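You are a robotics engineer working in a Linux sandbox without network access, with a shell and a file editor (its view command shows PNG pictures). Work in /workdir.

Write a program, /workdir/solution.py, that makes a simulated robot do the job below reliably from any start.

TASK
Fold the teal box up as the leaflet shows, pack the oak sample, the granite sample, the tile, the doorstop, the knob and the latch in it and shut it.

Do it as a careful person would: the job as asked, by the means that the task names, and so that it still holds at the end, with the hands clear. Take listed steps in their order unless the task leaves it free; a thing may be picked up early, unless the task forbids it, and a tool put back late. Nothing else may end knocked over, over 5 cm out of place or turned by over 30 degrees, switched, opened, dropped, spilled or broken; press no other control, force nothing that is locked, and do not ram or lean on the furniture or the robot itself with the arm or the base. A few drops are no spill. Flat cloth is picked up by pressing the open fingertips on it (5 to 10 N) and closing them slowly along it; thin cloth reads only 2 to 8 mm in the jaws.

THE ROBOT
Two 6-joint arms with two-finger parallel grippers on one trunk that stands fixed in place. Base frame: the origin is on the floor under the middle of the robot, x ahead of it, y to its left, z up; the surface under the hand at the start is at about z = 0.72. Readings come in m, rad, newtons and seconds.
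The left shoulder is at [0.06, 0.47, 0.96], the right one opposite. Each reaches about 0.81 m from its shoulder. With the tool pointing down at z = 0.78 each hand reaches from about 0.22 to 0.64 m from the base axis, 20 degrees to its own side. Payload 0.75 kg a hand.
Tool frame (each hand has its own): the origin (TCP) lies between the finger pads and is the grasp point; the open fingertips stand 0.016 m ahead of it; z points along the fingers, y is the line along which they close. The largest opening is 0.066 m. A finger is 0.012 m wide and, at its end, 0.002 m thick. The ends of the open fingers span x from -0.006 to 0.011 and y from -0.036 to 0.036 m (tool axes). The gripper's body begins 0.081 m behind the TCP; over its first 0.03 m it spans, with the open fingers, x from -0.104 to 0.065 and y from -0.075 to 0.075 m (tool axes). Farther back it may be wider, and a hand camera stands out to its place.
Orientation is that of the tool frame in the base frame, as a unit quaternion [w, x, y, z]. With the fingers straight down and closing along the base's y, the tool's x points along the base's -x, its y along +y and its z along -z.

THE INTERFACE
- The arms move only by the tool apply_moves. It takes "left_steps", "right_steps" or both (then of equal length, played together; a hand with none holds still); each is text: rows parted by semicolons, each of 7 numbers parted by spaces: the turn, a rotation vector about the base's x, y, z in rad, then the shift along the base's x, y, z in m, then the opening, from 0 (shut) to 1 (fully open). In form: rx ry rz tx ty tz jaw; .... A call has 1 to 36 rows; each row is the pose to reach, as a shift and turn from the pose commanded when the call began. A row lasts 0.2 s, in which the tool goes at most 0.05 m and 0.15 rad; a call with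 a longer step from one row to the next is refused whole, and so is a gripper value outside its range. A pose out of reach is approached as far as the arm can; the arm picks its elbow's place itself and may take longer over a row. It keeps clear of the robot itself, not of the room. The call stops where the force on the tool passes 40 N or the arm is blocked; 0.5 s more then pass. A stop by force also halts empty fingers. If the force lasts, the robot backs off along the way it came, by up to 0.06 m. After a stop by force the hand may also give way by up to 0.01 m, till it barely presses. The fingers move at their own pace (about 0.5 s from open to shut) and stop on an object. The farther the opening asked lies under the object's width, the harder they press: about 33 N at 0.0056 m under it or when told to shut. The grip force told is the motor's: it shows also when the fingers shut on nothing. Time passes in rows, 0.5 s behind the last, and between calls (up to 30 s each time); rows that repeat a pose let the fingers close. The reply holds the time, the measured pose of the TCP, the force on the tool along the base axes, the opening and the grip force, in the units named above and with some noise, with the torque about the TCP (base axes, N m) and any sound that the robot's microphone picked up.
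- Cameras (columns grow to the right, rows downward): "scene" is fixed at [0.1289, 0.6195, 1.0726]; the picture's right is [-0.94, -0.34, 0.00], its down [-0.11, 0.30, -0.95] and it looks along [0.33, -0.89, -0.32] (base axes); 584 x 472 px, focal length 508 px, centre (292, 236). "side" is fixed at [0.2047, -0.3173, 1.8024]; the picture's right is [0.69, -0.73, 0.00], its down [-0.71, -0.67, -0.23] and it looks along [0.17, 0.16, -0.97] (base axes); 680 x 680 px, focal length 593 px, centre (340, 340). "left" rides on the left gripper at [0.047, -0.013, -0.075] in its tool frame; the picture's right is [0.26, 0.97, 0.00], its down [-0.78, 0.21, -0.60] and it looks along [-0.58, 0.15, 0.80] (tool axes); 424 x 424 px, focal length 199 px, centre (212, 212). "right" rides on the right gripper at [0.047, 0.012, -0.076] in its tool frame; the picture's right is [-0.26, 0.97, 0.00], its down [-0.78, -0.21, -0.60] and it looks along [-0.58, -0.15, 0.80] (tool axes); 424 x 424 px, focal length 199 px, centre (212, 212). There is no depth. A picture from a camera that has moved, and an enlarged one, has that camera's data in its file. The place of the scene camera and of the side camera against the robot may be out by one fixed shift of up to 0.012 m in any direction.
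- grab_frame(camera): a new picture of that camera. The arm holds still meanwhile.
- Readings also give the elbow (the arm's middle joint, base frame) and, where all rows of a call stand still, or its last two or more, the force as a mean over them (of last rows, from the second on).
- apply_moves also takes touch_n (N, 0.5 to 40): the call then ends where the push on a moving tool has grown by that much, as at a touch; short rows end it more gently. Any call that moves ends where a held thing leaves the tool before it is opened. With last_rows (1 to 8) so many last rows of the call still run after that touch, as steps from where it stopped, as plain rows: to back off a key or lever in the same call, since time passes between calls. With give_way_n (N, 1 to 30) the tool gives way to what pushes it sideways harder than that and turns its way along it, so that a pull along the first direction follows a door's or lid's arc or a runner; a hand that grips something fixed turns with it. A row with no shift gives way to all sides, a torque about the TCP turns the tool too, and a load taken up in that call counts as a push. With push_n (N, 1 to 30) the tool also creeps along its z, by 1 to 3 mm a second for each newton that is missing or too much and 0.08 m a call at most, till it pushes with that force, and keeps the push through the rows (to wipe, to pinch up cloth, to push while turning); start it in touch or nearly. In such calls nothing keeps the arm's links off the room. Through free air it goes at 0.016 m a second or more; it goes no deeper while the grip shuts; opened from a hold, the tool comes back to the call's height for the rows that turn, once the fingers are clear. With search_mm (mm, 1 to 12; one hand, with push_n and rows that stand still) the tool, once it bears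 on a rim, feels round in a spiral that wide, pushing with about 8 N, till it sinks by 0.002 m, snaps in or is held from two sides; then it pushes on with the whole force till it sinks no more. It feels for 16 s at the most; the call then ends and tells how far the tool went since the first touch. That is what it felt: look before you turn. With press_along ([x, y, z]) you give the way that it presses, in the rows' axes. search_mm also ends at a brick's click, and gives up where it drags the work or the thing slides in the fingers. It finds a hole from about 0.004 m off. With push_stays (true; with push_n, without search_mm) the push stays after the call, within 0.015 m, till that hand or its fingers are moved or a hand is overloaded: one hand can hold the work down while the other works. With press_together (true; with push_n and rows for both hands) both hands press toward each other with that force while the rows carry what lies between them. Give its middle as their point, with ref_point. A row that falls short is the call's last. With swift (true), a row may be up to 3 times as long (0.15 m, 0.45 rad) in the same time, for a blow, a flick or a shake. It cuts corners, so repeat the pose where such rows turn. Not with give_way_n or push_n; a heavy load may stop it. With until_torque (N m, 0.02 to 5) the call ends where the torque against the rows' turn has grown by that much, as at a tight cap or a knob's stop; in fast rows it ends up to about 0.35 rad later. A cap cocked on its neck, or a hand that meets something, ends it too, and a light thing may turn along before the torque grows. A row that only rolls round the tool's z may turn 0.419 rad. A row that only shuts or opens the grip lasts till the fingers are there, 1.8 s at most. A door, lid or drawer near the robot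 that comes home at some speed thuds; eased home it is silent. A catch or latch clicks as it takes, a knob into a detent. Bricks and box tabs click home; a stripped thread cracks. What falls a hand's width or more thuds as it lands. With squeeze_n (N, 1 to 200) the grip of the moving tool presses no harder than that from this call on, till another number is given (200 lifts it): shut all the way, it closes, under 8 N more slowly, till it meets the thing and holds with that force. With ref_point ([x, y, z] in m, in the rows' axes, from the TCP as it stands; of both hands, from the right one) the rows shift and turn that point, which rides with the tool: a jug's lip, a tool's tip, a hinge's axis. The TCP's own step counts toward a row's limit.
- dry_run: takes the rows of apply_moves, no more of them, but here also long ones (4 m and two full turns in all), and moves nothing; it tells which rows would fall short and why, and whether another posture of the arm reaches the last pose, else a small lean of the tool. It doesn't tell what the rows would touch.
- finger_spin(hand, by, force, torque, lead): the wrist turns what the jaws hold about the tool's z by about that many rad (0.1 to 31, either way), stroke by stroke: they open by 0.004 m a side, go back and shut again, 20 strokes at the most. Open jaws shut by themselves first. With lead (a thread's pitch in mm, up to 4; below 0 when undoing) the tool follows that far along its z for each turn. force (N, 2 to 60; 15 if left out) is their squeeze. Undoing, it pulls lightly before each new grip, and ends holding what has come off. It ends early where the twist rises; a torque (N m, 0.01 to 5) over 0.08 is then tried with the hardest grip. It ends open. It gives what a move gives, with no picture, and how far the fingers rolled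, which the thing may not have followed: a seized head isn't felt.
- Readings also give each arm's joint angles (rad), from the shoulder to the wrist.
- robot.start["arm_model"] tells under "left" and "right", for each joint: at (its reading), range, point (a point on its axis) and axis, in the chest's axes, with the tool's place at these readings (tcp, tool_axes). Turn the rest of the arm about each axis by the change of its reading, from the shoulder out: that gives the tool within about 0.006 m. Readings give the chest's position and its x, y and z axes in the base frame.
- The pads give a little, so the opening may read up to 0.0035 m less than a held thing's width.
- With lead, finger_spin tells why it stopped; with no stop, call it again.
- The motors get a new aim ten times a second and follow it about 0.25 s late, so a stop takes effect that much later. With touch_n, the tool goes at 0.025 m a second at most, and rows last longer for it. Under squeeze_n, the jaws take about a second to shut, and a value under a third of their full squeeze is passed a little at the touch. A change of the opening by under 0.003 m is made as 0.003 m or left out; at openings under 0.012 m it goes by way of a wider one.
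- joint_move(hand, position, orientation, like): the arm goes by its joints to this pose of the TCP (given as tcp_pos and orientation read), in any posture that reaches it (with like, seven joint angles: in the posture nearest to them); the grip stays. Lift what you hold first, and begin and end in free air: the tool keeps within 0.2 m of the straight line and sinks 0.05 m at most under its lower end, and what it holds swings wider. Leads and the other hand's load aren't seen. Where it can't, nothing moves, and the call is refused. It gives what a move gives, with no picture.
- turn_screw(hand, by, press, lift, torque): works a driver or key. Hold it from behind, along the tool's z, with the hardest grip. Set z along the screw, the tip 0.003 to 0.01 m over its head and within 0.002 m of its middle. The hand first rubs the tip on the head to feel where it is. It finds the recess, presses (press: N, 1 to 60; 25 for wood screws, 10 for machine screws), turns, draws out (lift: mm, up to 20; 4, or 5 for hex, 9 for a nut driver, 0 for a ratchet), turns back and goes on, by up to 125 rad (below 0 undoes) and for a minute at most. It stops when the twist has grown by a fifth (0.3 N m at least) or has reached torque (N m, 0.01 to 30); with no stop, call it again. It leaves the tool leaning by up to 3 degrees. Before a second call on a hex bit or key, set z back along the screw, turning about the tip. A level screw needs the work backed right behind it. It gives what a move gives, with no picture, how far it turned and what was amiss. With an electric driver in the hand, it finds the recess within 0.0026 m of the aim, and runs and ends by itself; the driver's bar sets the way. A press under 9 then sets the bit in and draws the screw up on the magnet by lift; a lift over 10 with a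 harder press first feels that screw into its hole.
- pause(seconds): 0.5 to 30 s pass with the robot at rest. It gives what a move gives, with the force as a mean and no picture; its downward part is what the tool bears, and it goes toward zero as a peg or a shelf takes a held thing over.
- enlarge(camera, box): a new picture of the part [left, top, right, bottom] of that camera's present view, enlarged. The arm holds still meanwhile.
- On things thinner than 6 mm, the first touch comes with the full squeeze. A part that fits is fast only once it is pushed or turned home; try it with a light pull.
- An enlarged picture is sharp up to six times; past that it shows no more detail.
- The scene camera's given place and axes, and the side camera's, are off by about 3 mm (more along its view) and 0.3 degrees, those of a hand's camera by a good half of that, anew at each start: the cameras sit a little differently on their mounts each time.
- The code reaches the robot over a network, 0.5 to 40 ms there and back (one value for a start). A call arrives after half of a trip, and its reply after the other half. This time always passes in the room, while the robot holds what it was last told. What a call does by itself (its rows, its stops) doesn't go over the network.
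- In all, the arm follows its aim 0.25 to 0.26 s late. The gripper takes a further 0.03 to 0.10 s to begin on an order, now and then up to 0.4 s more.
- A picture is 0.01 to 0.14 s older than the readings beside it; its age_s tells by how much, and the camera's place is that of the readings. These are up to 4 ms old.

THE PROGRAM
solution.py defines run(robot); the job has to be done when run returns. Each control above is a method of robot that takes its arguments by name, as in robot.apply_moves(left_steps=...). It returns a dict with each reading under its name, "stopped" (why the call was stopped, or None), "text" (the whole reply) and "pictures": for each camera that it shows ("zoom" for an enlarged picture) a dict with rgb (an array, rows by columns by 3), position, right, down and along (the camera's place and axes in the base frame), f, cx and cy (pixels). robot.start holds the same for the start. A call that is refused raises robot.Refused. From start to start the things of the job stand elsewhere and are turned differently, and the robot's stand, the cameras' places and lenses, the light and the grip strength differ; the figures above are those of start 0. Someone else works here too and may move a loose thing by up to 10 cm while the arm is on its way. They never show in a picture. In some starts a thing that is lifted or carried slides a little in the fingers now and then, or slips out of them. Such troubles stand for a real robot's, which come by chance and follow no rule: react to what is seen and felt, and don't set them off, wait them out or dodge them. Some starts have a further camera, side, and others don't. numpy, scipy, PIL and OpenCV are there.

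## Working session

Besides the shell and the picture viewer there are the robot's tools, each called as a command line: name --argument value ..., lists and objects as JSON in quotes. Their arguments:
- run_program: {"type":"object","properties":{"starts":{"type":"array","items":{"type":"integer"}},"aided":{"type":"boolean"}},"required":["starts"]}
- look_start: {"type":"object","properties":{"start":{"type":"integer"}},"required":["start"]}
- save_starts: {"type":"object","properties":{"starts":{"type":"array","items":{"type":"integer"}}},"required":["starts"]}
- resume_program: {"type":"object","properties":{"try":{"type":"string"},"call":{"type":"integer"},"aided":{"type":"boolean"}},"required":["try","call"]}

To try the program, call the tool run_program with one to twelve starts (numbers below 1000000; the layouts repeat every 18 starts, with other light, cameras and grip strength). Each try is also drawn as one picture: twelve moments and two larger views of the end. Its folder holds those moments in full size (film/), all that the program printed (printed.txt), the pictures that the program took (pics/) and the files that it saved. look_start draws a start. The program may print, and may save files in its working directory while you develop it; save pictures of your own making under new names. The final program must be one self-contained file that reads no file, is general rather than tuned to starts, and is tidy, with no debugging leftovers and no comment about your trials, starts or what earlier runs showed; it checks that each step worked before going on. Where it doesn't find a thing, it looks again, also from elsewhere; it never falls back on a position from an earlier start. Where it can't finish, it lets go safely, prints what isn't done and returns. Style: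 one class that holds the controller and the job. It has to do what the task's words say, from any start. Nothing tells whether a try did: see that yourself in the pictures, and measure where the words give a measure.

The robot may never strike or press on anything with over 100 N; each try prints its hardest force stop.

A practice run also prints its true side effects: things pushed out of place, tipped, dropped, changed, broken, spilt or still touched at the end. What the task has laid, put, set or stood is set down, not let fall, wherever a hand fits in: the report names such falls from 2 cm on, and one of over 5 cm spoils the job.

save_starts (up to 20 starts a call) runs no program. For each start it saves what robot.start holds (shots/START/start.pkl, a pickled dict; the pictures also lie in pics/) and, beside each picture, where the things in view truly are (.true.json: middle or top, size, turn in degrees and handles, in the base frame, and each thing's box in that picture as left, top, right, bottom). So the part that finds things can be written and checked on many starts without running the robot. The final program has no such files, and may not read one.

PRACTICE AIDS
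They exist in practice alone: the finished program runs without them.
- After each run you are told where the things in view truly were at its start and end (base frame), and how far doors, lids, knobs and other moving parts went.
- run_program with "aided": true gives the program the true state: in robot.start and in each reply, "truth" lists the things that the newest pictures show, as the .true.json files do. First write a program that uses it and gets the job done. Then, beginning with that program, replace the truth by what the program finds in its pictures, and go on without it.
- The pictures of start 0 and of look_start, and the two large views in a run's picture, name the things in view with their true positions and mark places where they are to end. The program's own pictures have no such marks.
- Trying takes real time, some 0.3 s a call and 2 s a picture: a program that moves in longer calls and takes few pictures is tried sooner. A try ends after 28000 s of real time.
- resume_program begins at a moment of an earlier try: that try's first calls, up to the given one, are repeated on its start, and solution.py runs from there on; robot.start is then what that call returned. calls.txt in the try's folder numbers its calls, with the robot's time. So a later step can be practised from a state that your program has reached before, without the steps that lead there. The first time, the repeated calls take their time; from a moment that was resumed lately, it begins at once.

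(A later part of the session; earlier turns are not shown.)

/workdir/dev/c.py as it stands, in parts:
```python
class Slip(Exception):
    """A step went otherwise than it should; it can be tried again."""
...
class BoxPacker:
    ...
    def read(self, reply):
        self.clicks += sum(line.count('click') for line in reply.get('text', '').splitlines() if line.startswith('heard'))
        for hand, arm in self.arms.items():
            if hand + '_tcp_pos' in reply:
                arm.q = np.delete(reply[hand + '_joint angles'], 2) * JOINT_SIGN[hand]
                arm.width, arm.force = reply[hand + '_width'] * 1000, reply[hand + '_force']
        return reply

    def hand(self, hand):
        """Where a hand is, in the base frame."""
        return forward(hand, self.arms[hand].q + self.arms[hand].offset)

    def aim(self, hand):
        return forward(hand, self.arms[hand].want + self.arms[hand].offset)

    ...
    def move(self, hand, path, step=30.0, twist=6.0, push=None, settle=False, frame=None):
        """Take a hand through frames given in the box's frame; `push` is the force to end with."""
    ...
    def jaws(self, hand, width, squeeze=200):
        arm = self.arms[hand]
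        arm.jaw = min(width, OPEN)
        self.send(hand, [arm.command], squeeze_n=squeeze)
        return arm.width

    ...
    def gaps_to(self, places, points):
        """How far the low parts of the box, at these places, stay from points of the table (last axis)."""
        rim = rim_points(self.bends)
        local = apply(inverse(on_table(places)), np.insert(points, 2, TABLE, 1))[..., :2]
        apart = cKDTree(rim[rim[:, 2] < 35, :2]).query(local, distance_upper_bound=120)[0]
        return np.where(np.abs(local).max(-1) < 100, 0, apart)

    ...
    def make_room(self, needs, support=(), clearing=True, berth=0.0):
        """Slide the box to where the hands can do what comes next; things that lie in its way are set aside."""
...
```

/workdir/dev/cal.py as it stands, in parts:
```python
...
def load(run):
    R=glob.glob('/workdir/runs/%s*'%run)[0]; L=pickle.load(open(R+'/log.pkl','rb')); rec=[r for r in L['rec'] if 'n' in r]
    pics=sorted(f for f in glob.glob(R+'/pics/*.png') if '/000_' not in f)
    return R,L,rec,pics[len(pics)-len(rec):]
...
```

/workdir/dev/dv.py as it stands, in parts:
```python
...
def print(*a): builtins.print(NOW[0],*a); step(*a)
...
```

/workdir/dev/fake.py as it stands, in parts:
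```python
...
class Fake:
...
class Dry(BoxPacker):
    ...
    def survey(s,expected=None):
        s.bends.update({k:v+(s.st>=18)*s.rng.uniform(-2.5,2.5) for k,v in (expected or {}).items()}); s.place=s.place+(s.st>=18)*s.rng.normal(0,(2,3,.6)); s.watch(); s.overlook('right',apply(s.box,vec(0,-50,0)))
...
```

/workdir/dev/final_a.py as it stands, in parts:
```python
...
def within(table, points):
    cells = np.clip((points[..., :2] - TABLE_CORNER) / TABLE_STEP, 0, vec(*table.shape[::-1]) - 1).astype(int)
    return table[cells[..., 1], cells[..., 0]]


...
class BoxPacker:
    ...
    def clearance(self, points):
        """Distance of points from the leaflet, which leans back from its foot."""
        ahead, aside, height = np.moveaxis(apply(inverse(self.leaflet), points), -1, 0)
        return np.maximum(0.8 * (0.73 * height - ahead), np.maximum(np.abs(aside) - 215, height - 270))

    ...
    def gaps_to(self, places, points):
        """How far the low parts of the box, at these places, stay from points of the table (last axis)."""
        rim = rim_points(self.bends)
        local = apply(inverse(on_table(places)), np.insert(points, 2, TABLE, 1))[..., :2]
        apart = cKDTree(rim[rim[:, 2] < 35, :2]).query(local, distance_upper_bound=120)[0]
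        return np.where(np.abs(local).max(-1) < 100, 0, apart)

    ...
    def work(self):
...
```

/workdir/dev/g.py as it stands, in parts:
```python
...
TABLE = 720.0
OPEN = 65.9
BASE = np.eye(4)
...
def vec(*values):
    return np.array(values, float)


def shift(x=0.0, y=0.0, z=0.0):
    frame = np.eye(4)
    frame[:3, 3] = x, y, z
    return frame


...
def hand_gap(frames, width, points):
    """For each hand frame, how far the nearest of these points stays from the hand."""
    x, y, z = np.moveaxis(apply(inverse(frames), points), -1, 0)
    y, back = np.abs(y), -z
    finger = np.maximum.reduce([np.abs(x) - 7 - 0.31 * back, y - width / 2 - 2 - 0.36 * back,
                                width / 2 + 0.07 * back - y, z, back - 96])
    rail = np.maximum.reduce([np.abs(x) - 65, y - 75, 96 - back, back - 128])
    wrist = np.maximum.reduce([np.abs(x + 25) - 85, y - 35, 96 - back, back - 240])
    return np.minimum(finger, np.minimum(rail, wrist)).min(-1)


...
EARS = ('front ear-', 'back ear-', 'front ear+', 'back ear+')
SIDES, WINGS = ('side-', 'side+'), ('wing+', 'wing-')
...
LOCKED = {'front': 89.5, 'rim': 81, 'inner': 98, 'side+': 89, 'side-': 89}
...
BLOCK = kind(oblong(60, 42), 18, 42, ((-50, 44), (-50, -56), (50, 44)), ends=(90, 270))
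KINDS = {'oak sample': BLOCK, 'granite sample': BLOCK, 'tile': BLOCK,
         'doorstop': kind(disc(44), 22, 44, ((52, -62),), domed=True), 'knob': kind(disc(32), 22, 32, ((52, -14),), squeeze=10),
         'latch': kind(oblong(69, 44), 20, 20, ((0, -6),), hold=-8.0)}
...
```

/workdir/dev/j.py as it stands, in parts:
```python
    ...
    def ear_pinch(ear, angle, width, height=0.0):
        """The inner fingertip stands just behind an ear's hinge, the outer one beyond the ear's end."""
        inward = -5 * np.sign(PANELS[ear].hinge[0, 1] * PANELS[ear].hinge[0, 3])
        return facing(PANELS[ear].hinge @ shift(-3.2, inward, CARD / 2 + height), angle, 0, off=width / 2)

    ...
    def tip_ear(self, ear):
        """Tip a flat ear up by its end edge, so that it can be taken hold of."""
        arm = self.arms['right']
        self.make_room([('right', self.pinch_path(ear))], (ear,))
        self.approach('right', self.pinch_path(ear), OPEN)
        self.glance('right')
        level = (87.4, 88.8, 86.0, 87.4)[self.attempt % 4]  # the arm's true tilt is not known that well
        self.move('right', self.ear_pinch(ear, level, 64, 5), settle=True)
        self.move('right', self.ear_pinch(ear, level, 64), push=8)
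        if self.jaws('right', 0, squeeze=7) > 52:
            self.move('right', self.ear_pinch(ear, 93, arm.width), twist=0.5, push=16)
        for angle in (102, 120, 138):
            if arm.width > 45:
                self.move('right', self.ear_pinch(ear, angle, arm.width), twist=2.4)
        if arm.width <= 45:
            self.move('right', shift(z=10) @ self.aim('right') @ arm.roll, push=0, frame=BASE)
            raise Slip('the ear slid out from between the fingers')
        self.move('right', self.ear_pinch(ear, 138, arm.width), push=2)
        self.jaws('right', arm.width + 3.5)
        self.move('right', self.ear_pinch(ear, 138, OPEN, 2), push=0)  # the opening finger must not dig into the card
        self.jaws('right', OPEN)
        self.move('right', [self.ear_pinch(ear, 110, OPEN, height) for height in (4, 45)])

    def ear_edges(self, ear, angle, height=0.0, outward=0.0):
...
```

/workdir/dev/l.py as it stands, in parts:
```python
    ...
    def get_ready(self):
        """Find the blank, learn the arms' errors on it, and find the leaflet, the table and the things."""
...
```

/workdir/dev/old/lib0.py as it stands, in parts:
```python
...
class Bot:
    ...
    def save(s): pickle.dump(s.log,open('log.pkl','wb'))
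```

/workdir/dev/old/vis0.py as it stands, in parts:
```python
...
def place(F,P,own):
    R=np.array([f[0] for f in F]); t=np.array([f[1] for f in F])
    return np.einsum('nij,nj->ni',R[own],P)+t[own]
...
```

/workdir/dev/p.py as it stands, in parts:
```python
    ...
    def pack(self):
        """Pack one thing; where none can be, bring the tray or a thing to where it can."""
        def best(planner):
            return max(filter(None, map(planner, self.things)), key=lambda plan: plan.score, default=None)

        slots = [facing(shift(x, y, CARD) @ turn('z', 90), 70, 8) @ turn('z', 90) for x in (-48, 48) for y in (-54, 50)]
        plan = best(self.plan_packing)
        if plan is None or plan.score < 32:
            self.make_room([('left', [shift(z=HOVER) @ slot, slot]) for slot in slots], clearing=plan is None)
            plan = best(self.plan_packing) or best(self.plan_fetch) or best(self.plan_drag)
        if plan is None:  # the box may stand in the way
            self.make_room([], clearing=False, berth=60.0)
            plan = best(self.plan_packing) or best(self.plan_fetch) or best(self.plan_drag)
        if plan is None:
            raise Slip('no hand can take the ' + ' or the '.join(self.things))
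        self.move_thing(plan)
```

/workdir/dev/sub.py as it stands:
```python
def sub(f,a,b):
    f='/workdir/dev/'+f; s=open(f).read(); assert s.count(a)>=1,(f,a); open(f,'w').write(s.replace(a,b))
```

```bash
cd /workdir/runs/082_start106/pics; python3 - <<'E'
from PIL import Image,ImageDraw
n='535_right 540_right 555_right 567_right 580_right 581_zoom 585_right 597_right 607_right 608_zoom'.split()
im=Image.new('RGB',(5*320,2*320))
for i,f in enumerate(n):
    p=Image.open(f+'.png').convert('RGB').resize((320,320)); ImageDraw.Draw(p).text((3,3),f,fill=(255,255,0)); im.paste(p,(i%5*320,i//5*320))
im.save('/tmp/a.png')
E
python3 - <<'E'
import json
for f in '540_right 555_right 567_right 580_right 585_right 597_right 607_right'.split():
    j=json.load(open('/workdir/runs/082_start106/pics/'+f+'.json')); print(f,[round(x,3) for x in j['position']],[round(x,2) for x in j['along']])
E
```

```text
540_right [0.273, 0.06, 0.843] [0.0, 0.92, -0.39]
555_right [0.342, -0.065, 0.847] [0.39, -0.81, -0.43]
567_right [0.441, -0.017, 0.879] [-0.21, -0.58, -0.78]
580_right [0.241, -0.117, 1.136] [0.64, 0.1, -0.76]
585_right [0.449, 0.031, 0.89] [-0.11, -0.42, -0.9]
597_right [0.372, -0.105, 0.895] [0.11, 0.47, -0.88]
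607_right [0.243, -0.116, 1.136] [0.64, 0.1, -0.77]
```

View /tmp/a.png

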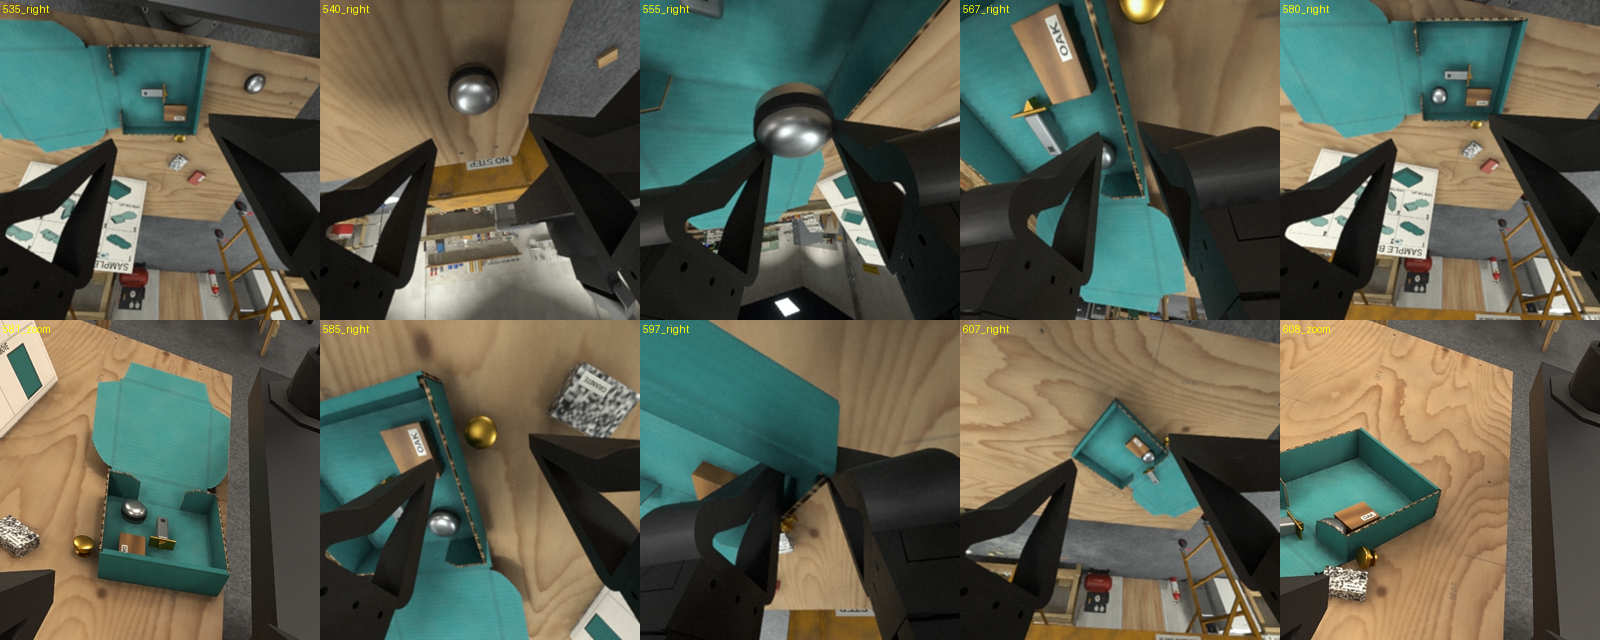

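```bash
cd /workdir/dev; grep -n "hand_gap" g.py c.py l.py j.py p.py s.py; python3 - <<'E'
from sub import sub
sub('g.py', '''    """For each hand frame, how far the nearest of these points stays from the hand."""''',
 '''    """For each hand frame, how far the nearest of these points stays from the hand and from what its jaws close on."""''')
sub('g.py', """    finger = np.maximum.reduce([np.abs(x) - 7 - 0.31 * back, y - width / 2 - 2 - 0.36 * back,
                                width / 2 + 0.07 * back - y, z, back - 96])
""", """    finger = np.maximum.reduce([np.abs(x) - 7 - 0.31 * back, y - width / 2 - 2 - 0.36 * back, z, back - 96])
""")
sub('j.py', """        if self.jaws('right', 0, squeeze=7) > 52:
            self.move('right', self.ear_pinch(ear, 93, arm.width), twist=0.5, push=16)
        for angle in (102, 120, 138):
            if arm.width > 45:
                self.move('right', self.ear_pinch(ear, angle, arm.width), twist=2.4)
        if arm.width <= 45:
            self.move('right', shift(z=10) @ self.aim('right') @ arm.roll, push=0, frame=BASE)
            raise Slip('the ear slid out from between the fingers')
        self.move('right', self.ear_pinch(ear, 138, arm.width), push=2)
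        self.jaws('right', arm.width + 3.5)
        self.move('right', self.ear_pinch(ear, 138, OPEN, 2), push=0)  # the opening finger must not dig into the card
""", """        try:
            if self.jaws('right', 0, squeeze=7) > 52:
                self.move('right', self.ear_pinch(ear, 93, arm.width), twist=0.5, push=16)
            for angle, push in ((102, 16), (120, 16), (138, 16), (138, 2)):
                if arm.width > 45:
                    self.move('right', self.ear_pinch(ear, angle, arm.width), twist=2.4, push=push)
            if arm.width <= 45:
                raise Slip('the ear slid out from between the fingers')
        except Slip:  # a slanting finger that opens on the card would pierce it
            self.move('right', shift(z=16) @ self.aim('right') @ arm.roll, step=6, push=0, frame=BASE)
            raise
        self.jaws('right', arm.width + 3.5)
        self.move('right', self.ear_pinch(ear, 138, OPEN, 2), push=0)
""")
sub('c.py', "distance_upper_bound=120", "distance_upper_bound=220")
sub('p.py', """            self.make_room([], clearing=False, berth=60.0)
""", """            self.make_room([], clearing=False, berth=70.0 + 40 * (self.attempt % 4))
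""")
E
cat > t20.py <<'E'
import sys; args=sys.argv[1:]; sys.argv=sys.argv[:1]
exec(open('fake.py').read())
def case(st,place,things):
    f=Fake(st); d=Dry(f); d.st=st; d.least=99; d.get_ready(); d.place=vec(*place)
    d.bends.update(LOCKED,**{n:90. for n in EARS+SIDES},back=20.,lid=-2.)
    d.things={n:vec(*p) for n,p in things.items()}
    used=iter(BLOCK.slots); d.packed={n:vec(*(next(used) if k is BLOCK else k.slots[0]),90) for n,k in KINDS.items() if n not in things}
    for i in range(12):
        if not d.things: break
        d.attempt=d.tries[len(d.packed)]; d.tries[len(d.packed)]+=1
        try: d.pack()
        except Slip as e: d.log.append('FAIL')
        d.log.append(str(d.place.round()))
    return d
if __name__=='__main__':
    for c in ((15,(389,19,-1),{'knob':(569,3,0)}),(16,(320,-40,0),{'knob':(438,8,0),'granite sample':(538,23,152),'tile':(602,108,159)})):
        t=time.time(); d=case(*c); print(d.log,list(d.things),round(time.time()-t))
E
python3 t20.py; cat dry
```

```text
g.py:114:def hand_gap(frames, width, points):
p.py:47:            rooms[i] = min(rooms[i], 2 * hand_gap(grips[i], width, points) + 6)
['kno:l l40/40 k0', '[350.   0.  16.]'] [] 1
['til:l l20/20 k0', '[320. -40.   0.]', 'gra:l l20/10 k0', '[320. -40.   0.]', 'kno:r l10/10 k0', '[ 320. -220.    8.]'] [] 4
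#!/bin/bash
cd /workdir/dev; export OMP_NUM_THREADS=1 OPENBLAS_NUM_THREADS=1; (python3 fake.py $(seq ${1:-0} 2 ${2:-17}) > /tmp/f1 2>&1 &  python3 fake.py $(seq $((${1:-0}+1)) 2 ${2:-17}) >/tmp/f2 2>&1; wait); cat /tmp/f1 /tmp/f2 | grep -v "^The box" | tr -d "'" > /tmp/dry.txt
python3 - <<'PY'
import re
for l in open('/tmp/dry.txt'):
    w=l.split()
    if not re.search(r'FAIL|Error|\{|!-|![0-2]\b|Not done',l): continue
    print(w[0],int(w[0])%18 if w[0].isdigit() else l,'slides',len(re.findall(r'\[\d+,',l)),' '.join(x for x in re.findall(r'\S*(?:!-|![0-2]\b|\{)\S*|FAIL.*|.*Error.*',l))[:260])
PY
```

```bash
cd /workdir/dev; python3 - <<'E'
from sub import sub
sub('j.py', "((102, 16), (120, 16), (138, 16), (138, 2))", "((102, None), (120, None), (138, None), (138, 2))")
E
cat > t21.py <<'E'
"""whole dry job with the real retry logic; a thing is displaced at a random moment of the packing"""
import sys; args=sys.argv[1:]; sys.argv=sys.argv[:1]
exec(open('fake.py').read())
class Moved(Dry):
    fails=0
    def move_thing(s,p):
        if s.locked and s.rng.random()<.3 and s.moves<2:
            for _ in range(30):
                a=s.rng.uniform(0,7); q=s.things[p.name]+vec(np.cos(a),np.sin(a),0)*s.rng.uniform(50,100)
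                if within(s.table,q[None])[0]>40 and s.gaps_to(s.place[None],q[None,:2])[0,0]>KINDS[p.name].radius+3 and s.clearance(vec(*q[:2],TABLE)[None])[0]>50 and all(np.linalg.norm((q-o)[:2])>KINDS[p.name].radius+KINDS[n].radius for n,o in s.things.items() if n!=p.name) and np.linalg.norm(q[:2])<690:
                    s.things[p.name]=q; s.moves+=1; s.log.append('MOVED'); return
        super().move_thing(p)
    def perform(s,a,args,b):
        s.least=99
        try: a(*args)
        except Slip as e:
            s.fails+=1; s.log.append('FAIL(%s %s %s)'%(e,s.place.round(),{n[:4]:p.round().tolist() for n,p in s.things.items()}))
            if a.__name__!='pack': raise SystemExit
        s.survey(b)
        if s.locked and not s.things: raise SystemExit
for st in map(int,args):
    f=Fake(st); d=Moved(f); d.st=st; d.least=99; d.moves=0
    try: d.work()
    except SystemExit: pass
    print(st,st%18,'left',list(d.things),'fails',d.fails,[l for l in d.log if 'FAIL' in l][-1:] ,flush=True)
E
export OMP_NUM_THREADS=1 OPENBLAS_NUM_THREADS=1; time (timeout 500 python3 t21.py $(seq 18 2 88) > /tmp/g1 2>&1 & timeout 500 python3 t21.py $(seq 19 2 89) > /tmp/g2 2>&1; wait); cat /tmp/g1 /tmp/g2 | wc -l; cat /tmp/g1 /tmp/g2 | grep -v "fails 0" | cut -c1-260
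```

```text
72
real	7m0.671s
user	12m33.407s
sys	0m48.588s
```

```bash
cd /workdir/dev; head -3 /tmp/g1; cat > t22.py <<'E'
__name__='x'
exec(open('t20.py').read())
for st in range(33,33+18*14,18):
    d=case(st,(389,19,-1),{'knob':(569,3,0)}); print(st,d.log[-8:],list(d.things),flush=True)
E
OMP_NUM_THREADS=1 timeout 300 python3 t22.py | cut -c1-200; ls ../runs/082_start105/pics | grep png | tail -8 | tr '\n' ' '; sed -n '690,808p' ../runs/082_start105/calls.txt | awk '{printf "%s", substr($4,1,1)}'
```

```text
18 0 left [] fails 0 []
20 2 left [] fails 0 []
22 4 left [] fails 0 []
33 ['kno:l l40/30 k0', '[357. -43.  17.]'] []
51 ['kno:l l40/40 k0', '[347.  -2.  15.]'] []
69 ['kno:l l40/40 k0', '[351.   2.  16.]'] []
87 ['kno:l l40/40 k0', '[347.  -3.  15.]'] []
105 ['kno:l l40/30 k0', '[362. -40.  15.]'] []
123 ['kno:l l40/30 k0', '[363. -37.  16.]'] []
141 ['kno:l l40/40 k0', '[349.   6.  15.]'] []
159 ['kno:l l40/30 k0', '[358. -44.  16.]'] []
177 ['kno:l l40/40 k0', '[347.  26.   7.]'] []
195 ['kno:l l40/40 k0', '[351.  24.   8.]'] []
213 ['kno:l l40/30 k0', '[365. -39.  15.]'] []
231 ['kno:l l40/30 k0', '[357. -56.  24.]'] []
249 ['kno:r l40/30 k0', '[348.  21.  -1.]'] []
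267 ['kno:l l40/30 k0', '[358. -62.  24.]'] []
848_right.png 849_zoom.png 852_right.png 854_right.png 857_right.png 858_zoom.png 861_right.png 864_right.png aaaaaaaaaagaaaaaaaaaageaagagaageaagagaageaagagaageaagagaageaagagaageaagagaageaagagaageaagagaageaagagaageaagagaageaagaga
```

```bash
cd /workdir/dev; cat > t22.py <<'E'
__name__='x'
exec(open('t20.py').read())
mr=Dry.make_room
Dry.make_room=lambda s,needs,*a,**k: None if needs and s.attempt<9 and len(s.log)<8 and not any('FETCH' in l for l in s.log) else mr(s,needs,*a,**k)
for st in range(33,33+18*6,18):
    d=case(st,(389,19,-1),{'knob':(569,3,0)}); print(st,d.log[-8:],list(d.things),flush=True)
E
OMP_NUM_THREADS=1 timeout 300 python3 t22.py | cut -c1-200; ./mk dev "raise_side" 081_start92 42
```

```text
33 ['kno:l l40/30 k0', '[357. -43.  17.]'] []
51 ['kno:l l40/40 k0', '[347.  -2.  15.]'] []
69 ['kno:l l40/40 k0', '[351.   2.  16.]'] []
87 ['kno:l l40/40 k0', '[347.  -3.  15.]'] []
105 ['kno:l l40/30 k0', '[362. -40.  15.]'] []
123 ['kno:l l40/30 k0', '[363. -37.  16.]'] []
```

resume_program --try "081_start92" --call 42 --aided true

```text
start 92: the program ran to its end; ended at 1526 s after 761 calls; force stops 0; side effects: none; picture: runs/083_start92/film.png
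truly, at the start (base frame, m): teal box middle [0.329, -0.356, 0.721], turned 142.0 degrees; oak sample middle [0.418, 0.023, 0.729], turned -2.0 degrees; teal box inside top [0.328, -0.357, 0.723], turned 142.0 degrees; granite sample middle [0.293, 0.13, 0.729], turned 3.0 degrees; tile middle [0.504, -0.048, 0.729], turned -86.0 degrees; doorstop middle [0.263, 0.044, 0.731], turned -35.0 degrees; knob middle [0.416, 0.11, 0.731], turned 92.0 degrees; latch middle [0.314, -0.068, 0.73], turned 143.0 degrees; teal box front wall middle [0.406, -0.256, 0.721], turned to -0.0 degrees (shut 90.0, open 0.0); teal box wall top middle [0.423, -0.233, 0.721], turned to -0.0 degrees (shut 90.0, open 0.0); teal box inner wall middle [0.439, -0.212, 0.721], turned to 0.0 degrees (shut 90.0, open 0.0); teal box right front ear middle [0.31, -0.181, 0.721], turned to -0.0 degrees (shut 90.0, open 0.0); teal box right side middle [0.233, -0.282, 0.721], turned to 0.0 degrees (shut 90.0, open 0.0); teal box left front ear middle [0.502, -0.328, 0.721], turned to -0.0 degrees (shut 90.0, open 0.0); teal box left side middle [0.425, -0.43, 0.721], turned to 0.0 degrees (shut 90.0, open 0.0); sample box leaflet middle [0.654, -0.369, 0.853], turned -87.0 degrees
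truly, at the end (base frame, m): teal box middle [0.35, -0.221, 0.721], turned -172.0 degrees; oak sample middle [0.394, -0.174, 0.732], turned 97.0 degrees; teal box inside top [0.35, -0.222, 0.723], turned -172.0 degrees; granite sample middle [0.293, -0.189, 0.732], turned 98.0 degrees; tile middle [0.307, -0.284, 0.732], turned 97.0 degrees; doorstop middle [0.408, -0.275, 0.734], turned 113.0 degrees; knob middle [0.403, -0.228, 0.734], turned 130.0 degrees; latch middle [0.352, -0.225, 0.733], turned 97.0 degrees; teal box right back ear middle [0.295, -0.327, 0.746], turned to 90.6 degrees (shut 90.0, open 0.0); teal box back wall middle [0.364, -0.322, 0.746], turned to 87.5 degrees (shut 90.0, open 0.0); teal box lid middle [0.351, -0.228, 0.772], turned to 91.4 degrees (shut 90.0, open 0.0); teal box left back ear middle [0.432, -0.308, 0.746], turned to 90.5 degrees (shut 90.0, open 0.0); teal box right lid wing middle [0.259, -0.237, 0.753], turned to 89.3 degrees (shut 90.0, open 0.0); teal box right side middle [0.254, -0.234, 0.746], turned to 89.4 degrees (shut 90.0, open 0.0); teal box left lid wing middle [0.442, -0.211, 0.753], turned to 88.5 degrees (shut 90.0, open 0.0); teal box left side middle [0.446, -0.207, 0.746], turned to 89.4 degrees (shut 90.0, open 0.0)
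truly, parts that move: teal box front wall turns from 90 (shut) to 0 (open) degrees: -0 at the start, -1 to 90.5 on the way, 89.5 at the end; teal box wall top turns from 90 (shut) to 0 (open) degrees: -0 at the start, -0.1 to 105 on the way, 81.3 at the end; teal box inner wall turns from 90 (shut) to 0 (open) degrees: 0 at the start, 0 to 109.5 on the way, 97.8 at the end; teal box right front ear turns from 90 (shut) to 0 (open) degrees: -0 at the start, -6.8 to 157.7 on the way, 89.6 at the end; teal box right side turns from 90 (shut) to 0 (open) degrees: 0 at the start, -0.1 to 139.3 on the way, 89.4 at the end; teal box left front ear turns from 90 (shut) to 0 (open) degrees: -0 at the start, -5.6 to 157.6 on the way, 89.6 at the end; teal box left side turns from 90 (shut) to 0 (open) degrees: 0 at the start, -0.1 to 138.2 on the way, 89.4 at the end; teal box back wall turns from 90 (shut) to 0 (open) degrees: -0 at the start, -0.4 to 87.5 on the way, 87.5 at the end
646 pack did not work: the left hand holds 0.0 mm
774 The box is folded, packed and shut.
774 END calls 803 t 1526 cpu 91 {'oak ': '50 40 12', 'gran': '-52 40 12', 'tile': '-51 -56 12', 'door': '50 -62 14', 'knob': '52 -14 14', 'latc': '1 -4 13'} front 90 back 88 lid 91 tuck 88 w+ 88 w- 89
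```

```bash
cd /workdir/dev && ls && cat mk && wc -l *.py | tail -40
```

```text
c.py
cal.py
cal2.py
cal3.py
dry
dry2
dv.py
fake.py
final_a.py
fl
g.py
i.py
j.py
l.py
last
lay.py
layouts.pkl
mk
mont.py
o.py
old
p.py
r.py
s.py
show.py
st.py
sub.py
sv.py
t1.py
t10.py
t11.py
t12.py
t13.py
t14.py
t15.py
t16.py
t17.py
t18.py
t19.py
t2.py
t20.py
t21.py
t22.py
t3.py
t4.py
t5.py
t6.py
t7.py
t8.py
t9.py
v.py
w.py
ws.py
x_probe.py
x_slip.py
x_swing.py
x_truth.py
#!/bin/bash
# mk final | mk dev [stop-steps] [run-number call]
cd /workdir/dev; CORE="g.py v.py w.py i.py c.py l.py j.py p.py s.py"
if [ "$1" = final ]; then cat $CORE r.py > ../solution.py
else cat $CORE dv.py > ../solution.py; echo "STOP='$2'" >> ../solution.py
  if [ -n "$3" ]; then echo "STATE='$(cat $(ls -d ../runs/$3* | head -1)/state_$4.txt)'" >> ../solution.py; else echo "STATE=None" >> ../solution.py; fi
fi
python3 -m py_compile ../solution.py
    19 lay.py
    12 mont.py
    19 o.py
   203 p.py
     4 r.py
   184 s.py
    14 show.py
     6 st.py
     2 sub.py
    20 sv.py
    18 t1.py
    15 t10.py
    14 t11.py
    15 t12.py
     9 t13.py
     8 t14.py
     9 t15.py
    15 t16.py
    16 t17.py
    22 t18.py
    19 t19.py
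    20 t2.py
    17 t20.py
    25 t21.py
     6 t22.py
    20 t3.py
    15 t4.py
    20 t5.py
     9 t6.py
    14 t7.py
    26 t8.py
    21 t9.py
   192 v.py
   149 w.py
    22 ws.py
    22 x_probe.py
    13 x_slip.py
    15 x_swing.py
     8 x_truth.py
  4907 total
```

```bash
cd /workdir/dev && time ./dry 2>&1 | tail -20
```

```text
real	1m50.236s
user	3m16.884s
sys	0m14.888s
```

```bash
cd /workdir/dev && ./mk dev && tail -3 ../solution.py | cut -c1-200
```

```text
        print('END calls',b.robot.n,'t %.0f cpu %.0f'%(b.t,time.process_time()),{n[:4]:S(apply(inverse(on_table(b.tplace())),vec(*b.tthing(n)[:2],b.tt[n]['centre'][2]*1e3))) for n in b.tt if n in b.pa
STOP=''
STATE=None
```

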